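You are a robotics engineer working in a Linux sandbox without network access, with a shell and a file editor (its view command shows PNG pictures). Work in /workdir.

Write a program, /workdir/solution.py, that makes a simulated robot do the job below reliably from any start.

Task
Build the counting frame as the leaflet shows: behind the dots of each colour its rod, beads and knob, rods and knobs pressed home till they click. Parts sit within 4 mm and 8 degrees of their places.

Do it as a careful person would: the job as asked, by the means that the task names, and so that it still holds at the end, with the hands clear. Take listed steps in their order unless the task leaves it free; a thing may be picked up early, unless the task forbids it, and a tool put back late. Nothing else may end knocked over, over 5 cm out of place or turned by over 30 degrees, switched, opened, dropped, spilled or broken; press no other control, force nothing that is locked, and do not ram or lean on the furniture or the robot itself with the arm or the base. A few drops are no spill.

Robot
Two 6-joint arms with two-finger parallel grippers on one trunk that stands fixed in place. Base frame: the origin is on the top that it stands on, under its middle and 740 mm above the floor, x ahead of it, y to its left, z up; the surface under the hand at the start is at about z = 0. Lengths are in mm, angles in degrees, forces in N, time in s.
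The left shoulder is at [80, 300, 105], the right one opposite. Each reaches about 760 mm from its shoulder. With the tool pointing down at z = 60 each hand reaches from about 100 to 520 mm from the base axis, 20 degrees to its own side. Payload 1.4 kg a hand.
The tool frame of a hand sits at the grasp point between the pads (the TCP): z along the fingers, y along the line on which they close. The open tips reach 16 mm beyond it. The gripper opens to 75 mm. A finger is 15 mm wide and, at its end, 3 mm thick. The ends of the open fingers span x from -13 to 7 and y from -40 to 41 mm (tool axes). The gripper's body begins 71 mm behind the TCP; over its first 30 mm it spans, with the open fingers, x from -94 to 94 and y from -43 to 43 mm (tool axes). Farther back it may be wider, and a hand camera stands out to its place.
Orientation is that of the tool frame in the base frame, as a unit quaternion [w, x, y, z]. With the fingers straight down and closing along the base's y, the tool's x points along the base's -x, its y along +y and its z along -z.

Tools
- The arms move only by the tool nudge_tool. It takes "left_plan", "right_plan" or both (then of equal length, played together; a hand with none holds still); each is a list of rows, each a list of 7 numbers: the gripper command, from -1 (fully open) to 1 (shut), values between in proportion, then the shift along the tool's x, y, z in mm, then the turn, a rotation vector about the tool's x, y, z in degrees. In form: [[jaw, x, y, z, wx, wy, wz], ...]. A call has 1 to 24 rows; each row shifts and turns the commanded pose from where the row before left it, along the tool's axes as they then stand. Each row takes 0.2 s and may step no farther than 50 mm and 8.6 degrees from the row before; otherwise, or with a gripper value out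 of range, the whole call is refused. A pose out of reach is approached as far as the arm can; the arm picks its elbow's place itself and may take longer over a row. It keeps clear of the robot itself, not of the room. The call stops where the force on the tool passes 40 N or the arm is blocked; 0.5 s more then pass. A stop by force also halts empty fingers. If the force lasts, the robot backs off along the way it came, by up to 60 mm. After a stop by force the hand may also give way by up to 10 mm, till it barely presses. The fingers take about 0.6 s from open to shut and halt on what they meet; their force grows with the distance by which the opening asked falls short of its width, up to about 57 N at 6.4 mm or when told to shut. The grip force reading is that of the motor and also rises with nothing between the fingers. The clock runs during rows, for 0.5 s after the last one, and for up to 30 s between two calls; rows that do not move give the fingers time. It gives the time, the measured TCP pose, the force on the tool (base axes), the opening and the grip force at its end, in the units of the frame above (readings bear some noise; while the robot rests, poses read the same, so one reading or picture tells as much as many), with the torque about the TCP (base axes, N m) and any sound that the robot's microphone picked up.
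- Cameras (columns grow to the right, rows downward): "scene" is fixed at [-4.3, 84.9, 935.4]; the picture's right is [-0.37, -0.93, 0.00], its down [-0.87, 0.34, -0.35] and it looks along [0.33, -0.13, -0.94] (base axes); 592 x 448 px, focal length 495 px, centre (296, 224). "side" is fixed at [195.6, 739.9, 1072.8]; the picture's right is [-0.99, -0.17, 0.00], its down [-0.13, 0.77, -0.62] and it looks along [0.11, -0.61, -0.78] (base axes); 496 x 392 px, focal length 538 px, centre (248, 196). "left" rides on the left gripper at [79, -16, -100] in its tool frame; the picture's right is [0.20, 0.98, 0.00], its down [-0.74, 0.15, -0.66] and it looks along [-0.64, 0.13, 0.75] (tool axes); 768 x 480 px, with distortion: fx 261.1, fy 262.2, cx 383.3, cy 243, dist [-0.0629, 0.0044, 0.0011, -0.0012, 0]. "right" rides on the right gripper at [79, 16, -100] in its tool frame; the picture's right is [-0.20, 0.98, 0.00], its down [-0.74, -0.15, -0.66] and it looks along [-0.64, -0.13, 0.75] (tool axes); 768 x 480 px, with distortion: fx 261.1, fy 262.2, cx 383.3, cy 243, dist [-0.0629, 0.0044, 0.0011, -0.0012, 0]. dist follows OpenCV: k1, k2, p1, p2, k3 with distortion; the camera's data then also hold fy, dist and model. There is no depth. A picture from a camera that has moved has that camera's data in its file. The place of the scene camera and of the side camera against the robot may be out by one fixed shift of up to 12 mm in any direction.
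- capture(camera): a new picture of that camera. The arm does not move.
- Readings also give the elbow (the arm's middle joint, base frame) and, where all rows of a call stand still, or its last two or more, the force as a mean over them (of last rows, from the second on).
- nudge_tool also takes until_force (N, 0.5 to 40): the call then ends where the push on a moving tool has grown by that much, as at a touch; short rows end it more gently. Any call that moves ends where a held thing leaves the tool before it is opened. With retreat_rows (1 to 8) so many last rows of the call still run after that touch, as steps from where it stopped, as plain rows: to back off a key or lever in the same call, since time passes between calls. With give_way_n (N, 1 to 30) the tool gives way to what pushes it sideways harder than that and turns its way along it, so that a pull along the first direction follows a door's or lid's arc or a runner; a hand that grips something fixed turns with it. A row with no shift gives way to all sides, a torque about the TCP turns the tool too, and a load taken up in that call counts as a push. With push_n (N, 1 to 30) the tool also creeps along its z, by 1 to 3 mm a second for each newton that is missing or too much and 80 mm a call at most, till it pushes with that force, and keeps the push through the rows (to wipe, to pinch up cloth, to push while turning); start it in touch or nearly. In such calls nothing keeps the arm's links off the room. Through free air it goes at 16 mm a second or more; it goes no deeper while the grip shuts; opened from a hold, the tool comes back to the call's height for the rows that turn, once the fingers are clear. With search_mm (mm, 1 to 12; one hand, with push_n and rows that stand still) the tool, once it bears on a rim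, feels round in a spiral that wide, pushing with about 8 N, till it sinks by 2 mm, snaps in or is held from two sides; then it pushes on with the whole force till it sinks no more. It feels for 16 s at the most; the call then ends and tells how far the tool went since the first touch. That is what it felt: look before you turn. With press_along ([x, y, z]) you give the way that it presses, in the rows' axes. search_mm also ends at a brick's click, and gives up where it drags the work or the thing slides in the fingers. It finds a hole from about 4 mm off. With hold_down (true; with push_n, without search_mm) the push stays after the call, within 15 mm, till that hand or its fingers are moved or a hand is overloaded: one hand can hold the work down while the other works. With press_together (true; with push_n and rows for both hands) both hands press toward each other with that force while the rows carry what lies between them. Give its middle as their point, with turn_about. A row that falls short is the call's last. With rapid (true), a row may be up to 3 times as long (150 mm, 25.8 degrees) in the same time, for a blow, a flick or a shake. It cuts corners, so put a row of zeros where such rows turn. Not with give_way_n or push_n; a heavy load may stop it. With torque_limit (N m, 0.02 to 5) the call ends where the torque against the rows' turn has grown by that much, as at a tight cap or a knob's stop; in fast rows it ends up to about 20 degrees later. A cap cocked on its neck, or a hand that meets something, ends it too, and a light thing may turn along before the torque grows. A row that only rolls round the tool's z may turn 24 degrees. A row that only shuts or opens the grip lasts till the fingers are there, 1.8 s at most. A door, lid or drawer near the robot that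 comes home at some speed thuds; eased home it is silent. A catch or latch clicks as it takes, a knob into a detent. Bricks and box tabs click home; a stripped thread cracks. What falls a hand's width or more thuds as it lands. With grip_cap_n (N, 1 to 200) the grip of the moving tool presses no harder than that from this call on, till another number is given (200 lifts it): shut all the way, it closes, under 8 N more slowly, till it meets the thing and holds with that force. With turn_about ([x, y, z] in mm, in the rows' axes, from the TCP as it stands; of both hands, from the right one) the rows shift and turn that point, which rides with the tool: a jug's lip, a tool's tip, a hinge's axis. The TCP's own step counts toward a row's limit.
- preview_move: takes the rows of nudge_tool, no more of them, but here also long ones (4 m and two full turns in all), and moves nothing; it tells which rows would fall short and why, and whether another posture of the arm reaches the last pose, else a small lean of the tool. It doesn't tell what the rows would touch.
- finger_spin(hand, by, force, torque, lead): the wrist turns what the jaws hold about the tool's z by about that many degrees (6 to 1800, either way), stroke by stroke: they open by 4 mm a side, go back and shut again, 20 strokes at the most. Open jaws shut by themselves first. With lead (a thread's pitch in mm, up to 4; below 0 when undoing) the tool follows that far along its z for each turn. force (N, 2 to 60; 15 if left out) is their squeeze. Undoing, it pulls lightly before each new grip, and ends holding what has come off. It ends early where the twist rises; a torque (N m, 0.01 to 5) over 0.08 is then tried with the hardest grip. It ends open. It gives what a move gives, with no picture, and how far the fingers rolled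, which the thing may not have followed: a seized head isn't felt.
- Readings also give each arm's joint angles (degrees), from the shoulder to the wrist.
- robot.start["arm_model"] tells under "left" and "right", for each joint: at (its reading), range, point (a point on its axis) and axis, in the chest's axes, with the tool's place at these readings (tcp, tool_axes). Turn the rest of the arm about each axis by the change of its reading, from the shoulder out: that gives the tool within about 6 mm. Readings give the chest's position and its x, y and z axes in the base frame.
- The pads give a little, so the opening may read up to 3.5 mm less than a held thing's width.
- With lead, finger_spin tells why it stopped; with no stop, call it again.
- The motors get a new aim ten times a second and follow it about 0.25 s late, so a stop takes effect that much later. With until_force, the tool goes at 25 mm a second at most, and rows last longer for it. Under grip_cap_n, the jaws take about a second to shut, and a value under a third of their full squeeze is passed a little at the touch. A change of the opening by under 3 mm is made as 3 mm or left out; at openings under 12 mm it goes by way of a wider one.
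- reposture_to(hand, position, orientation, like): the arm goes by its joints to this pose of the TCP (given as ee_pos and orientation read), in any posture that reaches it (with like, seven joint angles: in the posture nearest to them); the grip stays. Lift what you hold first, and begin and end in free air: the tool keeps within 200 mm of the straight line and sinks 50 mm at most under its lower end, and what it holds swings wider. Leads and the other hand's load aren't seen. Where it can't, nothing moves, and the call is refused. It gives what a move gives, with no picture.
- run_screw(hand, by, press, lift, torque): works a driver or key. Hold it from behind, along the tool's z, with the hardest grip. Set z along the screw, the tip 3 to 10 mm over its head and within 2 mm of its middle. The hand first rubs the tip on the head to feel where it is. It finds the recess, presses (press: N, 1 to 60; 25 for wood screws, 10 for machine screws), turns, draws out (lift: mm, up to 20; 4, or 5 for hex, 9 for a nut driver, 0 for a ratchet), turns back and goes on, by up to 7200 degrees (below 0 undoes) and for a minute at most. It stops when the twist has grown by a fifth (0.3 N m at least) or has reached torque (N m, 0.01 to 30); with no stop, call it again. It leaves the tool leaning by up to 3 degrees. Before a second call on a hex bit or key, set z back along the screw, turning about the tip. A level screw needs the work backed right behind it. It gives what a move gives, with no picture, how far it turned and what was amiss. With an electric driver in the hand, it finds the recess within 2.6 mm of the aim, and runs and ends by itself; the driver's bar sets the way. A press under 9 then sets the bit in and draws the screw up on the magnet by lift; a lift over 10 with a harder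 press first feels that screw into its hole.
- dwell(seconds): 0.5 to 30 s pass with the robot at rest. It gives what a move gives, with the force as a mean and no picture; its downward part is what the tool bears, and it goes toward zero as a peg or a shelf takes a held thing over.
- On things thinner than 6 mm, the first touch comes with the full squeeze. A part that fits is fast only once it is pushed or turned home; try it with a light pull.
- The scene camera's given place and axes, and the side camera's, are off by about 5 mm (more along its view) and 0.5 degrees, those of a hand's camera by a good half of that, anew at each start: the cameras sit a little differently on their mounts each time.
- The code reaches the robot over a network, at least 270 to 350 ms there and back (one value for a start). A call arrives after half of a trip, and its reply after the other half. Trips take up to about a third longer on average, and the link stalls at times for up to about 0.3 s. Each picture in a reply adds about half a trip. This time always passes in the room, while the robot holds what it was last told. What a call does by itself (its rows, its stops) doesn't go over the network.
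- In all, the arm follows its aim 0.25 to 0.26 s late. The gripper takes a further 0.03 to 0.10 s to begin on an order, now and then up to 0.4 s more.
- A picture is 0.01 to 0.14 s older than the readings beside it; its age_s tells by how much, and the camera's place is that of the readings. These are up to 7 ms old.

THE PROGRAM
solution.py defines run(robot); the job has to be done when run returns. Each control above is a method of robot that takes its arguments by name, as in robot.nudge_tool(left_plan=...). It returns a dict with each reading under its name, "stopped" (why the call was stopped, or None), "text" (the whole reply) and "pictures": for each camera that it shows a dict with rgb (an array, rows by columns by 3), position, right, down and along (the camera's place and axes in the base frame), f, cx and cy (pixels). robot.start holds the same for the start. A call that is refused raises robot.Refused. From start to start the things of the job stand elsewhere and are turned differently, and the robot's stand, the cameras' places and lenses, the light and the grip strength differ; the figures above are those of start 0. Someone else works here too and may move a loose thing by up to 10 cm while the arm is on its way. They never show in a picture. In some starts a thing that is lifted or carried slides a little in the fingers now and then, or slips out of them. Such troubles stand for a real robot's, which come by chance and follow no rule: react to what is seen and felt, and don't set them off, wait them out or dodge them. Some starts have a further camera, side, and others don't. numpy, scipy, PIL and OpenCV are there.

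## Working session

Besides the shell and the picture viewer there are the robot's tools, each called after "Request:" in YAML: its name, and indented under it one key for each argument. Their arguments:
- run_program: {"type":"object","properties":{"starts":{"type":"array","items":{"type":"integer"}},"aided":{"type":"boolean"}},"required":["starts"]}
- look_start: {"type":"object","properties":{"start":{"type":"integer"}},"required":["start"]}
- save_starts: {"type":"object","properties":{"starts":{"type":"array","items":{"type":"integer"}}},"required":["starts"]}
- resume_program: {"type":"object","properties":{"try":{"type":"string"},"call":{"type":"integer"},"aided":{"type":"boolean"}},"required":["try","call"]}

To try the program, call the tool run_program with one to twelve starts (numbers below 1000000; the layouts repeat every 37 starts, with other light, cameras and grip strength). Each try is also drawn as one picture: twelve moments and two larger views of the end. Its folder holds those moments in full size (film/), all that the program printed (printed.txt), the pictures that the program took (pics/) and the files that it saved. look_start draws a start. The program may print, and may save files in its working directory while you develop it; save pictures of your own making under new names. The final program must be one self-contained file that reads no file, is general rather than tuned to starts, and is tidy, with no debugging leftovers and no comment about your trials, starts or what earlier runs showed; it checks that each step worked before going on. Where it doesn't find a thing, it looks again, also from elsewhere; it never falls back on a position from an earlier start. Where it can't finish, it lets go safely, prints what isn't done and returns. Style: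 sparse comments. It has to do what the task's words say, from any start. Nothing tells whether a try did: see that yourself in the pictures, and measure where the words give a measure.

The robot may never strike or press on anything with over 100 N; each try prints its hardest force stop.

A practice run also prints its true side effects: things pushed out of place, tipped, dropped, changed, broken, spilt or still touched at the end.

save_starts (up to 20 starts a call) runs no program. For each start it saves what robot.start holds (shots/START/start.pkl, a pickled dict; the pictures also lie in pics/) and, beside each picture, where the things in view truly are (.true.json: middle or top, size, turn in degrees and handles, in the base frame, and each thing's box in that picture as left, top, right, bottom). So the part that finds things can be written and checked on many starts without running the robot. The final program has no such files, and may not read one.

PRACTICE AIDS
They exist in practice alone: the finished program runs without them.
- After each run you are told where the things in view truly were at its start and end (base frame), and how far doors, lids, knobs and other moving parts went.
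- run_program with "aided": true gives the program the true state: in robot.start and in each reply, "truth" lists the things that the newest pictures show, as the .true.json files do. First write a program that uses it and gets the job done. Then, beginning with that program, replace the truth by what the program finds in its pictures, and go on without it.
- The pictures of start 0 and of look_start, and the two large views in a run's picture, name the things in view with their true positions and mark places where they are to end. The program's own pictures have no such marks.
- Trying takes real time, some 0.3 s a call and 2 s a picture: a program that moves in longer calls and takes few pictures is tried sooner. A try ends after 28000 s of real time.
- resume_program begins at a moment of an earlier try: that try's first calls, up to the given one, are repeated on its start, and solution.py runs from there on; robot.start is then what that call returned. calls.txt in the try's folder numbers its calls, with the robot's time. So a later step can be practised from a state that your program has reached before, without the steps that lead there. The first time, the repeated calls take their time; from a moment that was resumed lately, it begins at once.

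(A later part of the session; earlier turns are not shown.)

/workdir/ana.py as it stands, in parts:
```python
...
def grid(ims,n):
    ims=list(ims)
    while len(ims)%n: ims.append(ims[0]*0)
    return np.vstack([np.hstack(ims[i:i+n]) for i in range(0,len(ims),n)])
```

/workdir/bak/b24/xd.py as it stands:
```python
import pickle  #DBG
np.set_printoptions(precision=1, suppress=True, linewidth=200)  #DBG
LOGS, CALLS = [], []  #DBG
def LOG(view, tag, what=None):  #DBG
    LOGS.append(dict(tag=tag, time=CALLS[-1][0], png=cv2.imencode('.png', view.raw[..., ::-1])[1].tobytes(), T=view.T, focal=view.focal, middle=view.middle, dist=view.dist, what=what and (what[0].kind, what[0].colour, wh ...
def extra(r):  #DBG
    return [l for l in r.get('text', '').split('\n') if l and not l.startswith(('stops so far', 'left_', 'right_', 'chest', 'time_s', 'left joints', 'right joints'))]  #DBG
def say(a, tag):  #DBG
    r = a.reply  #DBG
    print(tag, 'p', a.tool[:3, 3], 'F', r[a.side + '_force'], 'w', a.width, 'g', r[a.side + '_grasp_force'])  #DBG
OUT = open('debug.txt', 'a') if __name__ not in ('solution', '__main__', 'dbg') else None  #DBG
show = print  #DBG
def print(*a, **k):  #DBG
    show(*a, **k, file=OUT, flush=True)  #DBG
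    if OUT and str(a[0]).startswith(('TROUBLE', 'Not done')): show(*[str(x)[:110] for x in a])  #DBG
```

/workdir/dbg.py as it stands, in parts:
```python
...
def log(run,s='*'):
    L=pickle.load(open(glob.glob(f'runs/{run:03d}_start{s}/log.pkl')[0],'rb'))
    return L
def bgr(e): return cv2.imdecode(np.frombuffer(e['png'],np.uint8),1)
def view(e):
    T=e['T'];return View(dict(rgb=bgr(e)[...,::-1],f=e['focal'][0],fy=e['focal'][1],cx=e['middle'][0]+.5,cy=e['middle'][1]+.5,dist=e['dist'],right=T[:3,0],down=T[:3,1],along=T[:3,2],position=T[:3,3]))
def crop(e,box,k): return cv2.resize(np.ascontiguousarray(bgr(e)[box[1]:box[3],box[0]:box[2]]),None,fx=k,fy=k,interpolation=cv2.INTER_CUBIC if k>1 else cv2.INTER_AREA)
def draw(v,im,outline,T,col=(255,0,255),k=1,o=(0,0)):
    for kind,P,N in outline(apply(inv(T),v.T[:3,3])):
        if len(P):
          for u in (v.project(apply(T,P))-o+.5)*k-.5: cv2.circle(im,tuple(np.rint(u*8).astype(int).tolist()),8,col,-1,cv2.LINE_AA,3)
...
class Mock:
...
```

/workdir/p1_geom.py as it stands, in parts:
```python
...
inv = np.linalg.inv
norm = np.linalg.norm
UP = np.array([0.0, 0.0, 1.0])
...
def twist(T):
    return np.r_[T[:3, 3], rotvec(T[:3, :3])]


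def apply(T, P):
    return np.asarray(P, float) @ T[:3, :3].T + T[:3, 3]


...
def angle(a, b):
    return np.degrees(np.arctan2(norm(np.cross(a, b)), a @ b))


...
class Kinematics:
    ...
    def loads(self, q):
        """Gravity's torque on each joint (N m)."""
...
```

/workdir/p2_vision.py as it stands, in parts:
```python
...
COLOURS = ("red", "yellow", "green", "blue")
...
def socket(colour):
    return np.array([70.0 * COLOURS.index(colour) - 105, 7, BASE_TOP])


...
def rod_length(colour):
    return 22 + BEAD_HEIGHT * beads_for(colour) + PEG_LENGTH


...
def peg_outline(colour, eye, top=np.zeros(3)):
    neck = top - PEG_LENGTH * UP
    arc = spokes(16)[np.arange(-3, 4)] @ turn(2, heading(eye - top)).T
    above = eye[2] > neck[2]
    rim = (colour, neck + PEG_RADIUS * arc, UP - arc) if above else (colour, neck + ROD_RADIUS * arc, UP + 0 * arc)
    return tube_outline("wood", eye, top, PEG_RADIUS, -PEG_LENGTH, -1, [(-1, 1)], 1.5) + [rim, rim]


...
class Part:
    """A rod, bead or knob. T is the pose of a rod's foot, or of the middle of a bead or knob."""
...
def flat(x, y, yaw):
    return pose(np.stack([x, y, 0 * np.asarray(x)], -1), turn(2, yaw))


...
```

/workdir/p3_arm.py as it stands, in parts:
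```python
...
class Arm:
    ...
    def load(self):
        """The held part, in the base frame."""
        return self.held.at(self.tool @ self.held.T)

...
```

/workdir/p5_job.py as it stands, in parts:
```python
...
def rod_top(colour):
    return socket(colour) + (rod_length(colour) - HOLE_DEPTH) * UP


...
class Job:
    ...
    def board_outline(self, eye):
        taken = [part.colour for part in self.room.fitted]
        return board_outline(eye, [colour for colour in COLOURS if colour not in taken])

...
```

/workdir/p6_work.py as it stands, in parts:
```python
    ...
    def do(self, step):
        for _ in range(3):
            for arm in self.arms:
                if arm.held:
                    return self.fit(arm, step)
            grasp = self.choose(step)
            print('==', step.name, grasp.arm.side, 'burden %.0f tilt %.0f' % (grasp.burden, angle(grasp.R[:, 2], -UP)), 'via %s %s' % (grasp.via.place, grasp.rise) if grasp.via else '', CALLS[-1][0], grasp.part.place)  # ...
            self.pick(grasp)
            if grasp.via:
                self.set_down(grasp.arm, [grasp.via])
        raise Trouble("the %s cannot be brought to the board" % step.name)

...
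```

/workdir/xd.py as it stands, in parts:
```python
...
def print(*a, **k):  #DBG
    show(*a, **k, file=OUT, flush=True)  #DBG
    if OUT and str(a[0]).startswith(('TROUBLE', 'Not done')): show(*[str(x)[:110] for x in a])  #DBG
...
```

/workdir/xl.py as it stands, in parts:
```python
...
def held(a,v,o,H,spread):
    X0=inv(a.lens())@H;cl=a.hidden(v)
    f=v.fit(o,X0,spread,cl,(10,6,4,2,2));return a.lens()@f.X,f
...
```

Request:
resume_program:
  try: "025_start34"
  call: 260

```text
start 34: the program ran to its end; ended at 944 s after 80 calls; force stops 0; side effects: count right is still touched; picture: runs/029_start34/film.png
truly, at the start (base frame, mm): counting frame base middle [214.0, -143.0, 18.0], turned -19.0 degrees; red dough bead middle [294.0, 162.0, 22.0], turned 105.0 degrees; yellow dough bead middle [186.0, -354.0, 22.0], turned 144.0 degrees; yellow dough bead middle [153.0, 123.0, 22.0], turned -67.0 degrees; green dough bead middle [225.0, 140.0, 22.0], turned -161.0 degrees; green dough bead middle [367.0, 179.0, 22.0], turned -20.0 degrees; green dough bead middle [200.0, -432.0, 22.0], turned 113.0 degrees; blue dough bead middle [170.0, 42.0, 22.0], turned -114.0 degrees; blue dough bead middle [246.0, 60.0, 22.0], turned 27.0 degrees; blue dough bead middle [385.0, 99.0, 22.0], turned 168.0 degrees; blue dough bead middle [313.0, 82.0, 22.0], turned -51.0 degrees; red rod middle [405.0, -390.0, 43.0], turned -83.0 degrees; red knob middle [272.0, -424.0, 20.0], turned -83.0 degrees; yellow rod middle [393.0, -295.0, 60.0], turned -83.0 degrees; yellow knob middle [328.0, -336.0, 20.0], turned -83.0 degrees; green rod middle [412.0, -438.0, 77.0], turned -83.0 degrees
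truly, at the end (base frame, mm): counting frame base middle [214.0, -143.0, 18.0], turned -19.0 degrees; red dough bead middle [116.0, -102.0, 53.0], turned -6.0 degrees; yellow dough bead middle [184.0, -352.0, 22.0], turned 144.0 degrees; yellow dough bead middle [153.0, 123.0, 22.0], turned -67.0 degrees; green dough bead middle [225.0, 140.0, 22.0], turned -161.0 degrees; green dough bead middle [367.0, 179.0, 22.0], turned -20.0 degrees; green dough bead middle [204.0, -426.0, 22.0], turned 113.0 degrees; blue dough bead middle [170.0, 42.0, 22.0], turned -114.0 degrees; blue dough bead middle [246.0, 60.0, 22.0], turned 27.0 degrees; blue dough bead middle [385.0, 99.0, 22.0], turned 168.0 degrees; blue dough bead middle [313.0, 82.0, 22.0], turned -51.0 degrees; red rod middle [117.0, -102.0, 52.0], turned -4.0 degrees; red knob middle [275.0, -419.0, 20.0], turned -84.0 degrees; yellow rod middle [183.0, -125.0, 69.0], turned 48.0 degrees; yellow knob middle [333.0, -332.0, 20.0], turned -84.0 degrees; green rod middle [249.0, -147.0, 86.0], turned 8.0 degrees
cap 1.5 41.3/3.3 42.9/3.2 43.4/2.5 41.9/2.8 42.8/2.6 43.4/3.4 41.2/3.7 42.0/4.3 42.4/3.7 42.9/3.5
cap 2 43.4/2.2 43.1/3.7 43.4/2.5 42.9/2.8 42.8/3.4 42.3/3.5 42.0/3.8 38.2/2.0 42.6/2.3 37.6/2.8
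cap 2.5 40.2/1.5 36.9/3.5 37.4/3.0 38.4/5.6 42.2/2.1 39.5/2.0 40.9/1.2 40.0/18.4 38.4/2.1 38.7/1.9
cap 3 38.9/2.4 40.5/2.3 37.2/3.3 42.6/2.4 38.9/2.2 36.8/5.8 37.1/3.1 40.4/1.7 36.8/6.0 41.4/2.5
```

```bash
cd /workdir && cat > t17.py <<'E'
from dbg import *
import sys
np.set_printoptions(precision=1,suppress=True,linewidth=200)
run=int(sys.argv[1]);verbose=sys.argv[2:] 
D={}
for d in sorted(glob.glob(f'runs/{run:03d}_start*/log.pkl')):
    s=int(d.split('start')[1].split('/')[0]);L=pickle.load(open(d,'rb'));name=None
    for e in L:
        tr=e['truth']
        if not tr: continue
        if isinstance(tr,dict): tr=tr['things']
        m=e['more']
        def find(n,near):
            c=[t for t in tr if t['name'].replace('dough ','')==n]
            return min(c,key=lambda t:norm(np.array(t['centre'])-near)) if c else None
        if e['tag'].startswith('part'):
            p=Part(*e['what']);t=find(p.name,p.place)
            if t and p.kind!='rod': D.setdefault('part '+p.kind,[]).append(np.r_[p.place-t['centre'],(e['tool'][:3,3]-t['centre'])[2]])
        if 'top' not in m: continue
        colour,kind=e['tag'].split()[1:3];held=Part(kind,colour,e['tool']@e['held'])
        mid=apply(held.T,rod_length(colour)/2*UP) if kind=='rod' else held.place
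        t=find(held.name,mid);b=find('counting frame base',mid)
        if not t or not b: continue
        if kind=='rod': top_true=apply(flat(*b['centre'][:2],b['yaw']),socket(colour)) if False else None
        r=find(colour+' rod',mid)
        if kind!='rod' and not r: continue
        if kind=='rod':
            fin=[find2 for e2 in L[::-1] if e2['truth'] for find2 in (e2['truth']['things'] if isinstance(e2['truth'],dict) else e2['truth']) if find2['name']==held.name][0]
            top_true=np.array([*fin['centre'][:2],36.])
        else: top_true=np.array([*r['centre'][:2],rod_top(colour)[2]])
        A=m['E'][:3,:3]
        true=(np.array(t['centre'])-top_true)@A;est=(mid-m['top'][:3,3])@A;est0=(mid-m['top0'][:3,3])@A
        tilt=angle(e['tool'][:3,2],-UP)
        if norm(true[:2])<25 and true[2]-(rod_length(colour)/2 if kind=='rod' else held.below)<16:
            D.setdefault(e['tag'].split()[0]+' '+kind,[]).append(np.r_[est-true,est0-true,tilt,t['tilt'],s])
            if str(s) in verbose and kind in verbose: print(s,e['time'],e['tag'],'true',true,'err',est-true,'tilt %.0f'%tilt,t['tilt'],'w',e['width'])
for k,v in D.items():
    v=np.array(v);print(k,len(v),'mean',v.mean(0),'sd',v.std(0),'max',abs(v).max(0)[:3])
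pickle.dump(D,open('v/D.pkl','wb'))
E
python3 t17.py 25 1 8 34 bead; grep -n -B28 -A3 "not in its place" runs/025_start29/debug.txt | cut -c1-150
```

```text
1 794.5 held red bead 0.97 0.55 true [-0.1 -2.1 30.7] err [-0.8  0.2  0.5] tilt 20 1 w 38.7
1 797.3 held red bead 0.94 0.55 true [ 2.5 -0.8 21.7] err [-0.6 -0.4  0.8] tilt 20 1 w 38.7
1 801.4 held red bead 0.85 0.55 true [ 3.2 -1.6  6.7] err [-0.7  0.6  0.7] tilt 18 2 w 38.7
1 865.2 held yellow bead 0.97 0.53 true [-1.8  1.2 28.7] err [ 1.  -0.   0.8] tilt 15 1 w 38.3
1 868.0 held yellow bead 0.97 0.53 true [ 0.4  1.1 21.7] err [-0.  -0.1  0.9] tilt 15 0 w 38.3
1 872.1 held yellow bead 0.88 0.53 true [-0.   0.1  9.7] err [-0.5  0.4  0. ] tilt 13 2 w 38.3
1 934.3 held yellow bead 0.88 0.57 true [-0.6 -1.3 30.7] err [ 0.9  0.2 -0.3] tilt 20 1 w 38.3
1 937.0 held yellow bead 0.97 0.57 true [ 0.8 -1.7 21.7] err [ 0.5  0.5 -0.1] tilt 20 1 w 38.3
1 940.9 held yellow bead 0.88 0.57 true [ 0.4 -0.9  7.7] err [-0.3  0.4 -0.1] tilt 18 3 w 38.3
34 684.0 held red bead 0.94 0.55 true [ 1.2 -0.2 28.7] err [-0.9  0.3  1.5] tilt 10 1 w 38.4
34 686.6 held red bead 0.94 0.55 true [ 2.6  0.1 19.7] err [-2.2 -0.1  0.9] tilt 10 1 w 38.4
34 690.4 held red bead 0.88 0.55 true [ 2.1 -0.6  6.7] err [-2.5 -0.9  0.4] tilt 9 3 w 38.4
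8 730.1 held red bead 0.97 0.53 true [ 0.7  0.8 28.7] err [-0.8  0.2  0.5] tilt 15 1 w 38.6
8 732.7 held red bead 1.00 0.53 true [ 0.9  0.  20.7] err [-0.7 -0.3  0.3] tilt 14 1 w 38.6
8 736.7 held red bead 0.87 0.52 true [ 2.9  0.5 11.7] err [-0.5  0.1  0.7] tilt 14 2 w 38.6
held rod 48 mean [-1.7 -0.1  1.1 -1.7 -0.1  1.1 14.6  8.3 12.6] sd [ 2.8  0.7  2.2  2.8  0.7  2.2  8.5  2.  12.1] max [8.  2.1 8.2]
touch rod 72 mean [-1.9  0.1  0.8 -1.9  0.1  0.8 16.   7.6 12.6] sd [ 2.7  0.7  1.9  2.7  0.7  1.9  9.5  4.1 12.1] max [7.4 1.7 5.4]
part bead 57 mean [ 7.   3.9  0.5 28.2] sd [12.6  9.3  2.1 28.7] max [25.7 22.9  6.4]
held bead 15 mean [-0.6  0.1  0.5 -0.7  0.   0.4 15.4  1.4  9. ] sd [ 0.9  0.4  0.5  0.8  0.6  0.4  3.7  0.8 12.8] max [2.5 0.9 1.5]
1-  board 0 scene 338.0 False
2-left 149 5 right 131 10 board [3.2 8.  0.3] res [1.2 0.3 0.6 1.2 0.7 2.5 1.1 2.  1.2 1.2]
3-stock 17 [('red rod', 0.2)] rest [('red knob', 2.8)] [ 900.  -440.   516.5]
4-stock 18 [('red rod', 0.7)] rest [('red knob', 0.4), ('yellow knob', 0.4), ('red knob', 0.3), ('yellow knob', 0.3), ('red rod', 0.6)] [ 377.4 -440. 
5-trays [(np.float64(226.0), np.float64(1.0), array([372.7, 251.2])), (np.float64(206.0), np.float64(0.91), array([ 348.6, -303.5]))]
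6-right 184 5 left 184 10 board [-1.7  0.3 -0. ] res [3.  1.2 1.  0.5 2.9 0.4 1.9 4.3 4.4 2.6 3.8 1.  1.8 2.2 2.4 1.  0.5 0.9 3.3 1.5]
7-== blue rod right burden 2 tilt 35  370.3 [ 458.3 -279.5    9. ]
8-  seen [ 0.8 -4.7 -0.7] 0.96 1.0 [-2.8  0.7]
9-  seen [ 1.2 -0.4 -0.9] 0.94 1.0 [-3.3  0.8]
10-shut [ 62.3  -2.7 101.1] p [ 453.6 -283.1  126.3] F [-4.1, -0.1, 0.0] w 10.7 g 59.5
11-  held [2.3 0.2 0.6] 0.861537695173726
12-  fit burden 8 yaw 50 [50.8 27.8 56.3 70.  -0.5 -0.9]
13-  hover [-2.5  0.3  3.7]
14-  hover [ 1.3 -0.3 -6.7]
15-  touch [ 4.5 -0.5  0. ] level 4.282145133131252 F [-0.2, 2.1, 2.0]
16-  hover [-0.9 -0.7  3.5]
17-  hover [ 0.  -0.1 -7.1]
18-  touch [ 1.7 -0.3 -0. ] level 6.781959768025367 F [-0.8, 0.3, 0.1]
19-  slid [ 9.5 -0.1  0. ] F [-3.0, -5.9, -3.5]
20-  END rod [ 6.3  3.1 -0.3] F [3.8, 4.8, 3.7] IN
21-  press 8 0.0 p [371.5  81.1 155.1] F [-0.3, -1.0, 10.4] w 10.6 g 59.4
22-  press 14 0.0 p [369.6  79.8 152.6] F [-1.8, -3.0, 16.4] w 10.6 g 58.8
23-  press 20 0.0 p [367.8  79.6 144.6] F [-1.4, -2.3, 21.0] w 10.6 g 59.0
24-  press 20 1.2 p [368.3  79.2 145.5] F [0.1, 0.2, 23.2] w 10.6 g 59.2
25-   !! 477.7 ['stopped in row 24 (right hand): the arm was blocked; the commanded pose is now the measured one']
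26:TROUBLE the blue rod is not in its place 481.0 30
27-  board 0 scene 337.0 [ 0.7 -1.1 -0.7 -0.3  0.5 -0.3]
28-  fit burden 0 yaw 50 [50.6 25.2 60.9 65.6 -0.4 -0.9]
29-  hover [0.5 3.  3.3]
```

```bash
cd /workdir && cat > t18.py <<'E'
from dbg import *
import sys
np.set_printoptions(precision=1,suppress=True,linewidth=200)
run=int(sys.argv[1])
for d in sorted(glob.glob(f'runs/{run:03d}_start*/log.pkl')):
    s=int(d.split('start')[1].split('/')[0]);L=pickle.load(open(d,'rb'));done=set()
    th=lambda e:(e['truth']['things'] if isinstance(e['truth'],dict) else e['truth']) or []
    for i,e in enumerate(L):
        m=e['more']
        if not(e['tag'].startswith('touch') and 'rod' in e['tag']) or e['tag'] in done: continue
        done.add(e['tag']);h=L[i-1];m=h['more'];colour=e['tag'].split()[1];n=colour+' rod'
        t=[t for t in th(h) if t['name']==n];b=[t for t in th(h) if 'base' in t['name']]
        if not t or not b: continue
        t=t[0];b=b[0];A=m['E'][:3,:3];Lr=rod_length(colour)
        fin=[x for e2 in L[::-1] for x in th(e2) if x['name']==n][0]
        hole=np.array([*fin['centre'][:2],36.]);true=(np.array(t['centre'])-hole)@A
        out=[]
        for H in (h['held'],m['taken']):
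            T=h['tool']@H;out+=[(apply(T,Lr/2*UP)-m['top'][:3,3])@A-true,round(angle(T[:3,2],UP)-t['tilt'],1)]
        print(s,n,'tilt %.0f'%angle(h['tool'][:3,2],-UP),h['tag'][-9:],'fit',*out[:2],'taken',*out[2:],'hole',(m['top'][:3,3]-hole)@A,'tool-true',(apply(h['tool']@m['taken'],Lr/2*UP)-t['centre'])@A)
E
python3 t18.py 25
```

```text
1 green rod tilt 17 0.76 1.00 fit [-4.1  0.3  1.5] -1.4 taken [-3.7 -0.7  1.7] -2.9 hole [  8.9 -16.9   0.4] tool-true [  5.3 -17.6   2.1]
1 yellow rod tilt 13 0.83 1.00 fit [-2.6  0.5  1.4] -3.1 taken [-2.6 -0.6  2. ] -6.1 hole [20.  -0.4 -0.5] tool-true [17.4 -0.9  1.5]
1 red rod tilt 14 0.74 1.00 fit [-1.7 -0.6  0.6] -1.4 taken [-0.8 -1.4  2.4] -4.5 hole [22.2  1.8 -0.5] tool-true [21.3  0.4  1.9]
18 green rod tilt 11 0.82 1.00 fit [-3.2 -0.4  2.1] -1.8 taken [-2.8 -0.8  2.9] -3.2 hole [-17.5 -13.2  -0.9] tool-true [-20.3 -14.    2.1]
18 yellow rod tilt 2 0.88 1.00 fit [-3.2  1.1  1.9] -2.7 taken [-3.3  0.4  1.7] -5.7 hole [-16.2  -2.3   1.5] tool-true [-19.6  -2.    3.2]
18 red rod tilt 12 0.66 1.00 fit [-1.3 -0.5  1. ] -3.6 taken [-1.  -0.7  2.7] -4.0 hole [ -4.9 -13.1   1.7] tool-true [ -5.9 -13.7   4.4]
2 green rod tilt 35 0.69 1.00 fit [-1.1  0.3 -0.3] -2.6 taken [-0.5 -0.5 -1.1] -4.9 hole [ 1.4 12.3 -0.9] tool-true [ 1.  11.7 -2. ]
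2 yellow rod tilt 6 0.57 1.00 fit [-6.8  0.4  4.2] -1.2 taken [-6.5 -0.7  7.1] -4.9 hole [-0.6 13.4 -3.6] tool-true [-7.1 12.7  3.5]
2 red rod tilt 4 0.80 1.00 fit [-6.9  1.3  6. ] -2.2 taken [-6.3 -0.3  7.1] -4.3 hole [ 1.8 13.9 -4.7] tool-true [-4.5 13.6  2.4]
29 green rod tilt 30 0.73 1.00 fit [-1.7 -0.3 -0.9] -3.8 taken [-1.3 -0.5  0.9] -4.2 hole [-1.5  5.3 -0. ] tool-true [-2.9  4.9  0.8]
29 yellow rod tilt 5 0.86 1.00 fit [-2.2 -0.2  1.4] -0.8 taken [-2.  -0.6  2.9] -3.2 hole [-4.7  4.1  0. ] tool-true [-6.7  3.5  2.9]
29 red rod tilt 11 0.74 1.00 fit [-2.5 -0.2  2.5] 1.3 taken [-1.2 -0.6  3.3] -4.0 hole [-3.4  4.9 -2.1] tool-true [-4.6  4.3  1.1]
34 green rod tilt 7 0.88 1.00 fit [-0.3  0.4  0.2] -0.2 taken [-0.5  0.4  0. ] 0.4 hole [ 8.3 -8.7  0.6] tool-true [ 7.8 -8.3  0.6]
34 yellow rod tilt 7 0.78 1.00 fit [-0.5  1.   1.5] -0.8 taken [-0.7  1.  -0. ] -0.5 hole [ -3.1 -10.5   0.5] tool-true [-3.8 -9.5  0.4]
34 red rod tilt 8 0.82 1.00 fit [-0.  -0.9 -1.8] 2.0 taken [ 1.  -0.6 -1.6] -1.7 hole [ 5.8 -7.7  1.5] tool-true [ 6.8 -8.3 -0.1]
5 green rod tilt 26 0.89 1.00 fit [ 4.  -1.5 -0.6] 1.8 taken [ 4.5 -0.7  0.2] 0.4 hole [ 3.4 -3.  -0.2] tool-true [ 7.9 -3.7 -0. ]
5 yellow rod tilt 26 0.86 1.00 fit [ 3.2 -0.8 -0.3] 3.0 taken [ 3.4 -0.4 -0.5] -2.5 hole [ 3.4 -3.  -0.3] tool-true [ 6.8 -3.4 -0.8]
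5 red rod tilt 15 0.77 1.00 fit [ 3.5 -0.5 -3.2] 2.1 taken [ 4.5  0.  -1.3] -1.4 hole [ 3.5 -2.6  0.1] tool-true [ 8.1 -2.6 -1.2]
8 green rod tilt 22 0.86 1.00 fit [-2.8  0.1  1.7] 0.6 taken [-2.1 -0.7  2. ] -1.6 hole [ 3.7  1.5 -0.3] tool-true [1.6 0.8 1.7]
8 yellow rod tilt 20 0.68 1.00 fit [ 0.7 -1.  -0.1] -0.0 taken [ 0.8 -1.4  0.3] -5.7 hole [3.5 2.2 0.2] tool-true [4.3 0.8 0.4]
8 red rod tilt 13 0.89 1.00 fit [-1.6  0.4  0.8] 1.4 taken [-0.5 -0.3  1.4] -3.2 hole [4.5 0.9 0.6] tool-true [3.9 0.6 2.1]
```

```bash
cd /workdir && cat > t19.py <<'E'
from dbg import *
import sys
run,s,i0,i1=map(int,sys.argv[1:5]);box=eval(sys.argv[5]) if len(sys.argv)>5 else (180,0,600,340);k=float(sys.argv[6]) if len(sys.argv)>6 else 1.1
L=log(run,s);ims=[]
for i,e in list(enumerate(L))[i0:i1]:
    if bgr(e).shape[1]!=768: continue
    v=view(e);im=crop(e,box,k);m=e['more']
    if e['held'] is not None:
        c,kind=e['tag'].split()[1:3] if len(e['tag'].split())>2 else ('red','bead');p=Part(kind,c,e['tool']@e['held']);draw(v,im,p.outline,p.T,k=k,o=box[:2])
    elif e['what']: p=Part(*e['what']);draw(v,im,p.outline,p.T,k=k,o=box[:2])
    if 'site' in m:
        draw(v,im,lambda eye:board_outline(eye,COLOURS),m['site'],(255,255,0),k=k,o=box[:2])
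        if kind!='rod': draw(v,im,lambda eye:peg_outline(c,eye),m['top'],(0,255,255),k=k,o=box[:2])
        print(i,e['time'],e['tag'],'held',twist(inv(m['taken'])@e['held']) if 'taken' in m else '','site',twist(m['site']),'tip',apply(inv(m['top']),p.tip))
    cv2.putText(im,'%d %s'%(i,e['tag']),(4,16),0,.5,(255,0,255),2);ims.append(im)
cv2.imwrite('v/a.png',grid(ims,int(sys.argv[7]) if len(sys.argv)>7 else 4))
E
python3 t19.py 25 29 21 29
```

```text
21 419.8 held blue rod 0.67 1.00 held [-8.59  0.5   0.53 -0.12  4.18  0.  ] site [391.47 -26.91  -0.28   0.53   0.43  98.64] tip [-3.71  4.67 15.67]
22 423.5 held blue rod 0.71 1.00 held [-7.4   0.35 -1.44 -0.17  3.59 -0.  ] site [391.66 -26.47   0.49   0.65   0.26  98.64] tip [-1.7   1.5  -0.69]
23 426.6 touch blue rod held  site [391.23 -26.26  -0.02   0.58   0.3   98.6 ] tip [ 1.05 -1.37  4.28]
24 431.7 held blue rod 0.68 1.00 held [-9.07  0.49  0.95 -0.13  4.42 -0.  ] site [390.91 -26.77  -0.6    0.49   0.47  98.67] tip [-4.97  5.19 19.77]
25 435.0 held blue rod 0.72 1.00 held [-7.15  0.28 -2.02 -0.18  3.47 -0.  ] site [392.03 -26.49   0.76   0.6    0.28  98.73] tip [-3.85  4.93  3.22]
26 438.2 touch blue rod held  site [391.63 -25.94  -0.06   0.71   0.25  98.78] tip [-1.43  2.33  6.78]
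27 441.1 touch blue rod held  site [391.35 -26.3    0.03   0.52   0.38  98.65] tip [ 3.79 -3.46  6.8 ]
28 456.1 touch blue rod held  site [392.21 -26.42   0.31   0.59   0.2   98.62] tip [ 6.52 -2.71 -0.34]
```

View /workdir/v/a.png

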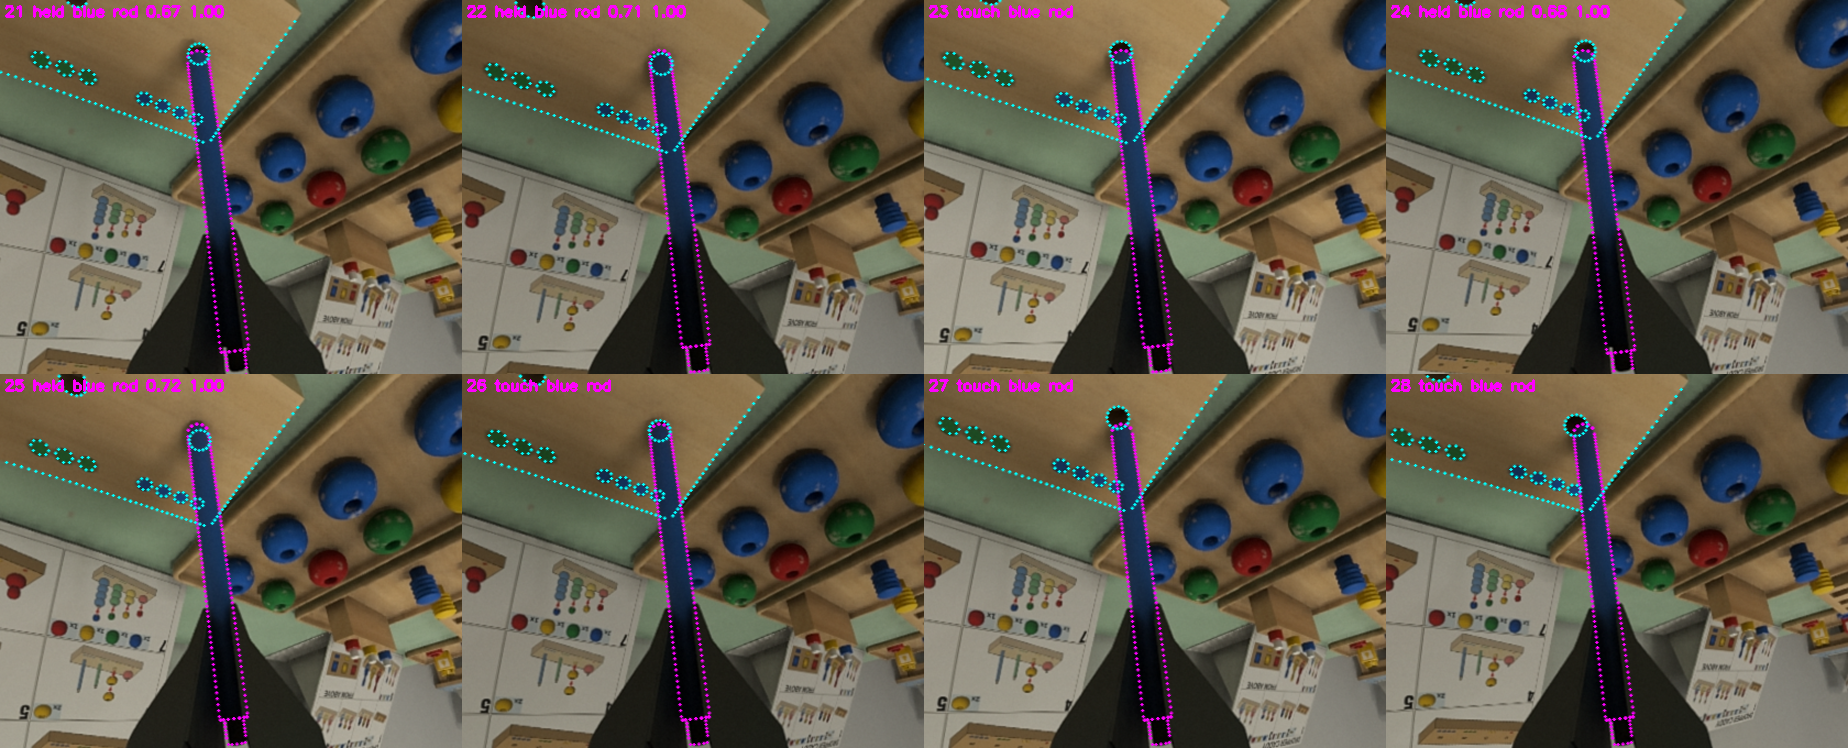

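```bash
cd /workdir && cat > t20.py <<'E'
from dbg import *
np.set_printoptions(precision=2,suppress=True,linewidth=200)
C=pickle.load(open('runs/025_start29/calls.pkl','rb'));prev=None
for c in C:
    if 405<c[0]<460: print(c[0],'lag',c[10]-c[8],'dq',c[8]-prev[8],'dsent',(c[10]-prev[10])[:3],c[5])
    prev=c
K=Job(Mock(0)).arms[1].kin
for d in sorted(glob.glob('runs/02[35]_start*/calls.pkl')):
    C=pickle.load(open(d,'rb'));R=[];last={}
    for c in C:
        p=last.get(c[1]);last[c[1]]=c
        if p is None or c[10] is None or c[7] or c[1]!='right' or c[2]==0: continue
        R.append(np.r_[c[10]-c[8],c[8]-p[8],K.loads(c[8])])
    R=np.array(R);o=[]
    for j in (1,2):
        m=(abs(R[:,6+j])>1)&(abs(R[:,j])<4);w=np.sign(R[m,6+j]);l=abs(R[m,12+j])
        A=np.c_[w,w*(l-l.mean()),np.ones(len(w)),l-l.mean()];x=np.linalg.lstsq(A,R[m,j],rcond=None)[0];o+=[x,round(l.mean(),1),round(np.median(abs(A@x-R[m,j])),2)]
    print(d[5:16],*o)
E
python3 t20.py
```

```text
406.8 lag [ 0.23 -0.24 -0.83  0.48  0.09 -0.49] dq [  4.37  -9.81 -13.55   7.28   0.39  -2.22] dsent [  4.33  -9.45 -13.74] [1.2, 0.1, -2.5]
410.4 lag [ 0.33  0.33 -0.01  0.39  0.49  0.15] dq [ 15.36  12.4  -21.85   2.75   2.49   5.45] dsent [ 15.46  12.97 -21.03] [-1.7, -1.9, -2.6]
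414.8 lag [ 0.1   0.73 -0.45  0.59  0.12 -0.14] dq [28.09 20.95 -5.44 16.08 -1.51 -1.23] dsent [27.86 21.36 -5.88] [-2.0, -3.7, -2.2]
419.8 lag [-0.27 -0.13  0.75 -0.62  0.37  0.12] dq [ -0.74  13.75 -17.63   2.34   0.82   0.61] dsent [ -1.11  12.88 -16.42] [-9.5, -9.9, -7.0]
423.5 lag [-0.13 -1.14  0.81 -0.51  0.23 -0.09] dq [-0.18 -2.78  8.14 -6.1   0.16 -0.28] dsent [-0.04 -3.78  8.2 ] [4.9, 7.6, 3.6]
426.6 lag [-0.1   1.25 -0.65  0.55 -0.02 -0.23] dq [-0.08 -0.77  0.57 -0.95  0.28  0.01] dsent [-0.05  1.62 -0.88] [-0.2, 2.1, 2.0]
429.6 lag [-0.19  0.79 -0.46  0.54  0.05 -0.21] dq [ 0.09  0.65 -3.2   2.18 -0.07 -0.02] dsent [ 0.    0.19 -3.01] [-5.6, -5.9, -5.0]
431.7 lag [ 0.27  0.89 -1.02  0.8  -0.27 -0.23] dq [ 0.23  0.78 -2.45  3.14 -0.17  0.02] dsent [ 0.7   0.88 -3.01] [-7.4, -10.5, -6.4]
435.0 lag [ 0.24 -0.73  0.28 -0.44 -0.3  -0.31] dq [ 0.11 -2.25  6.69 -4.65 -0.11  0.08] dsent [ 0.08 -3.86  7.98] [4.6, 4.8, 3.6]
438.2 lag [ 0.13  0.94 -0.32  0.05 -0.27 -0.25] dq [ 0.07 -0.23 -0.1  -0.48 -0.01 -0.06] dsent [-0.03  1.44 -0.7 ] [-0.8, 0.3, 0.1]
441.1 lag [ 0.08  0.32  0.65 -0.36 -0.15 -0.18] dq [ 0.06  1.62 -2.52  0.41 -0.13 -0.07] dsent [ 0.    1.   -1.55] [-3.0, -5.9, -3.5]
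447.3 lag [ 0.24 -1.    1.16 -0.8  -0.06 -0.24] dq [-0.16 -3.92  7.67 -5.62  0.4   0.06] dsent [ 0.   -5.23  8.19] [8.2, 9.4, 4.3]
452.9 lag [-0.11 -0.86  0.87 -0.63 -0.34 -0.3 ] dq [-0.23 -4.53  8.78 -6.5   0.39  0.07] dsent [-0.59 -4.39  8.49] [5.1, 5.7, 2.8]
456.1 lag [-0.18 -0.76  1.02 -0.81 -0.19 -0.22] dq [ 0.01 -2.26  4.01 -3.01 -0.09 -0.08] dsent [-0.06 -2.15  4.16] [3.8, 4.8, 3.7]
459.4 lag [ 0.38  0.25  1.24 -1.16 -0.92 -0.43] dq [ 0.36 -1.22  2.25 -1.92  0.01 -0.03] dsent [ 0.92 -0.21  2.46] [4.2, 3.1, 6.7]
023_start1/ [ 0.45  0.08 -0.14  0.01] 4.0 0.2 [ 0.42  0.25  0.01 -0.05] 4.6 0.27
023_start2/ [ 0.4   0.09 -0.13 -0.  ] 4.2 0.25 [ 0.22 -0.09  0.08  0.29] 4.7 0.41
023_start3/ [ 0.39  0.08 -0.04 -0.03] 3.9 0.24 [ 0.41  0.31 -0.03  0.06] 4.7 0.24
023_start4/ [ 0.6   0.05 -0.05  0.  ] 5.3 0.15 [ 0.48  0.14 -0.01 -0.05] 4.8 0.21
023_start5/ [ 0.55  0.08 -0.01 -0.02] 4.4 0.19 [0.49 0.05 0.   0.01] 4.9 0.24
023_start6/ [ 0.54  0.08 -0.07 -0.01] 5.2 0.15 [ 0.46 -0.08 -0.01 -0.25] 4.8 0.23
023_start7/ [ 0.37  0.08 -0.02 -0.01] 3.3 0.18 [ 0.52  0.24 -0.13  0.16] 4.7 0.23
023_start8/ [ 0.41  0.06 -0.02  0.01] 4.0 0.11 [ 0.47  0.21 -0.05 -0.02] 4.7 0.16
025_start1/ [ 0.31  0.08 -0.06 -0.01] 3.8 0.22 [ 0.41  0.12 -0.02  0.18] 4.6 0.24
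025_start18 [ 0.39  0.11 -0.08 -0.02] 3.3 0.19 [ 0.45  0.18 -0.1   0.16] 4.6 0.24
025_start2/ [ 0.33  0.06 -0.04  0.  ] 3.6 0.17 [ 0.45 -0.04 -0.03  0.06] 4.6 0.18
025_start29 [ 0.39  0.07 -0.12  0.02] 3.8 0.16 [ 0.47  0.19  0.   -0.03] 4.6 0.23
025_start34 [ 0.36  0.1  -0.11 -0.04] 3.3 0.18 [ 0.46  0.23 -0.05  0.21] 4.6 0.18
025_start5/ [ 0.39  0.08 -0.12 -0.04] 3.7 0.2 [0.39 0.33 0.03 0.32] 4.6 0.29
025_start8/ [ 0.43  0.08 -0.1  -0.01] 4.1 0.14 [ 0.39  0.21 -0.09  0.19] 4.7 0.23
```

```bash
cd /workdir && wc -l p*.py xd.py && cat mk.sh && cat p1_geom.py xd.py
```

```text
  165 p1_geom.py
  486 p2_vision.py
  233 p3_arm.py
  143 p4_room.py
  258 p5_job.py
  340 p6_work.py
   21 xd.py
 1646 total
cd /workdir; cat p1_geom.py xd.py p2_vision.py p3_arm.py p4_room.py p5_job.py p6_work.py "$@" > solution.py; python3 -c "import solution"
import collections
import contextlib
import copy
import functools
import itertools

import cv2
import numpy as np
from scipy.optimize import least_squares
from scipy.sparse.csgraph import dijkstra
from scipy.spatial.distance import cdist
from scipy.spatial.transform import Rotation

inv = np.linalg.inv
norm = np.linalg.norm
UP = np.array([0.0, 0.0, 1.0])
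DOWNWARD = np.diag([-1.0, 1.0, -1.0])


# ---------------------------------------------------------------- geometry

def unit(v):
    return v / np.maximum(norm(v, axis=-1, keepdims=True), 1e-9)


def ramp(x, a, b):
    return np.clip((x - a) / (b - a), 0, 1)


def turn(axis, degrees):
    a = np.radians(degrees)
    R = np.zeros(np.shape(a) + (3, 3))
    i, j = (axis + 1) % 3, (axis + 2) % 3
    R[..., axis, axis] = 1
    R[..., i, i] = R[..., j, j] = np.cos(a)
    R[..., j, i] = np.sin(a)
    R[..., i, j] = -np.sin(a)
    return R


def rotation(vector):
    return Rotation.from_rotvec(vector, degrees=True).as_matrix()


def rotvec(R):
    return Rotation.from_matrix(R).as_rotvec(degrees=True)


def pose(p, R=np.eye(3)):
    p = np.asarray(p, float)
    T = np.zeros(np.broadcast_shapes(p.shape[:-1], R.shape[:-2]) + (4, 4))
    T[..., :3, :3] = R
    T[..., :3, 3] = p
    T[..., 3, 3] = 1
    return T


def twist(T):
    return np.r_[T[:3, 3], rotvec(T[:3, :3])]


def apply(T, P):
    return np.asarray(P, float) @ T[:3, :3].T + T[:3, 3]


def shifted(T, by):
    return pose(T[..., :3, 3] + by, T[..., :3, :3])


def align(a, b):
    """The smallest rotation that takes direction a to direction b."""
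    c = np.cross(a, b)
    return rotation(unit(c) * np.degrees(np.arctan2(norm(c), a @ b)))


def angle(a, b):
    return np.degrees(np.arctan2(norm(np.cross(a, b)), a @ b))


def heading(v):
    return np.degrees(np.arctan2(v[..., 1], v[..., 0]))


def box_gap(out):
    """Signed distance to a box, from how far a point lies beyond its faces."""
    return norm(np.maximum(out, 0), axis=-1) + np.minimum(out.max(-1), 0)


def attitude(yaw, tilt):
    """Tool axes with level jaws, the fingers tilted from straight down toward the yaw."""
    return turn(2, yaw) @ turn(1, -np.asarray(tilt, float)) @ DOWNWARD


class Kinematics:
    """Closed-form model of one arm. Joints: heading, shoulder, elbow, wrist pitch, wrist lean, roll."""
    LOW = np.array([-145.0, -88, 22, -88, -88, -118])
    HIGH = np.array([145.0, 118, 175, 88, 88, 118])

    def __init__(self, model, chest):
        T, points = np.eye(4), []
        for at, to, p, axis in zip(model["at"], (0, 0, 0, 90, 90, 90, 0), model["point"], model["axis"]):
            points.append(apply(T, p) + chest)
            R = rotation(unit(np.array(axis, float)) * (to - at))
            T = T @ pose(p - R @ p, R)
        foot, shoulder, _, elbow, wrist, lean, roll = points
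        self.shoulder = shoulder - [foot[0], shoulder[1], 0]
        self.foot = foot * [1, 1, 0]
        centre = np.array([roll[0], foot[1], lean[2]])
        self.links = np.array([elbow - shoulder, wrist - elbow, centre - wrist]) * [1, 0, 1]
        self.centre = DOWNWARD @ (centre - apply(T, model["tcp"]) - chest) * [1, 0, 1]

    def chain(self, q):
        """Tool pose, the places of shoulder, elbow, wrist and wrist centre, and the wrist's axes."""
        q = np.asarray(q, float)
        Z = turn(2, q[..., 0])
        points = [self.foot + Z @ self.shoulder]
        for link, pitch in zip(self.links, np.moveaxis(np.cumsum(q[..., 1:4], -1) - [0, 90, 180], -1, 0)):
            wrist = Z @ turn(1, pitch)
            points.append(points[-1] + wrist @ link)
        R = wrist @ turn(0, q[..., 4]) @ turn(2, q[..., 5]) @ DOWNWARD
        return pose(points[-1] - R @ self.centre, R), np.stack(points, -2), wrist

    def forward(self, q):
        return self.chain(q)[0]

    def inverse(self, T):
        """Joints for a tool pose; nan where the arm is too short."""
        R = T[..., :3, :3]
        centre = T[..., :3, 3] + R @ self.centre - self.foot
        yaw = heading(centre)
        back = turn(2, -yaw)
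        M = back @ R @ DOWNWARD
        pitch = np.degrees(np.arctan2(M[..., 0, 2], M[..., 2, 2]))
        lean = np.degrees(np.arcsin(np.clip(-M[..., 1, 2], -1, 1)))
        roll = np.degrees(np.arctan2(M[..., 1, 0], M[..., 1, 1]))
        w = (back @ centre[..., None])[..., 0] - turn(1, pitch) @ self.links[2] - self.shoulder
        a, b = norm(self.links[:2], axis=1)
        d = np.hypot(w[..., 0], w[..., 2])
        with np.errstate(invalid="ignore", divide="ignore"):
            upper = np.arctan2(w[..., 0], w[..., 2]) - np.arccos((a * a + d * d - b * b) / (2 * a * d))
            fore = upper + np.arccos((d * d - a * a - b * b) / (2 * a * b))
        rest = np.degrees(np.arctan2(self.links[:2, 0], self.links[:2, 2]))
        q2, q23 = np.degrees(upper) - rest[0], np.degrees(fore) - rest[1] + 90
        return np.stack([yaw, q2, q23 - q2, pitch + 180 - q23, lean, roll], -1)

    def room(self, q):
        """Degrees to the nearest joint limit, or to where the wrist would pass over the arm's foot."""
        ahead = self.chain(q * [0, 1, 1, 1, 1, 1])[1][..., 3:, 0] - self.foot[0]
        return np.nan_to_num(np.concatenate([q - self.LOW, self.HIGH - q, (ahead - 45) / 3], -1), nan=-99).min(-1)

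    def loads(self, q):
        """Gravity's torque on each joint (N m)."""
        T, P, wrist = self.chain(q)
        middles = np.concatenate([(P[..., :3, :] + P[..., 1:, :]) / 2, (T @ [-42, 0, -120, 1])[..., None, :3]], -2)
        weights = np.array([1.5, 1.0, 0.45, 0.9])[:, None] * UP * -0.0098
        out = np.zeros(np.shape(q))
        for j in range(4):
            moment = np.cross(middles[..., j:, :] - P[..., j, None, :], weights[j:]).sum(-2)
            out[..., j + 1] = (moment * wrist[..., int(j < 3)]).sum(-1)
        return out

    def jacobian(self, q, point):
        """Millimetres per degree of each joint, of a point given in the tool's frame."""
        q = q[..., None, :]
        return (self.forward(q + 0.01 * np.eye(6)) - self.forward(q))[..., :3, :] @ np.r_[point, 1] * 100
import pickle  #DBG
np.set_printoptions(precision=1, suppress=True, linewidth=200)  #DBG
LOGS, CALLS = [], []  #DBG
def LOG(view, tag, what=None, **more):  #DBG
    LOGS.append(dict(tag=tag, time=CALLS[-1][0], png=cv2.imencode('.png', view.raw[..., ::-1])[1].tobytes(), T=view.T, focal=view.focal, middle=view.middle, dist=view.dist, truth=Spy.truth, held=getattr(view, 'note', None) and view.note['arm'].held and view.note['arm'].held.T, tool=getattr(view, 'note', {}).get('tool'), width=getattr(view, 'note', {}).get('width'), more=more, what=what and (what[0].kind, what[0].colour, what[1].T)))  #DBG
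def extra(r):  #DBG
    return [l for l in r.get('text', '').split('\n') if l and not l.startswith(('stops so far', 'left_', 'right_', 'chest', 'time_s', 'left joints', 'right joints'))]  #DBG
def say(a, tag):  #DBG
    r = a.reply  #DBG
    print(tag, 'p', a.tool[:3, 3], 'F', r[a.side + '_force'], 'w', a.width, 'g', r[a.side + '_grasp_force'])  #DBG
OUT = open('debug.txt', 'a') if __name__ not in ('solution', '__main__', 'dbg') else None  #DBG
show = print  #DBG
def print(*a, **k):  #DBG
    show(*a, **k, file=OUT, flush=True)  #DBG
    if OUT and str(a[0]).startswith(('TROUBLE', 'Not done')): show(*[str(x)[:110] for x in a])  #DBG
class Spy:  #DBG
    truth = None  #DBG
    def __init__(self, robot): self.r = robot  #DBG
    def __getattr__(self, k): return getattr(self.r, k)  #DBG
    def capture(self, **k):  #DBG
        r = self.r.capture(**k); Spy.truth = r.get('truth'); return r  #DBG
```

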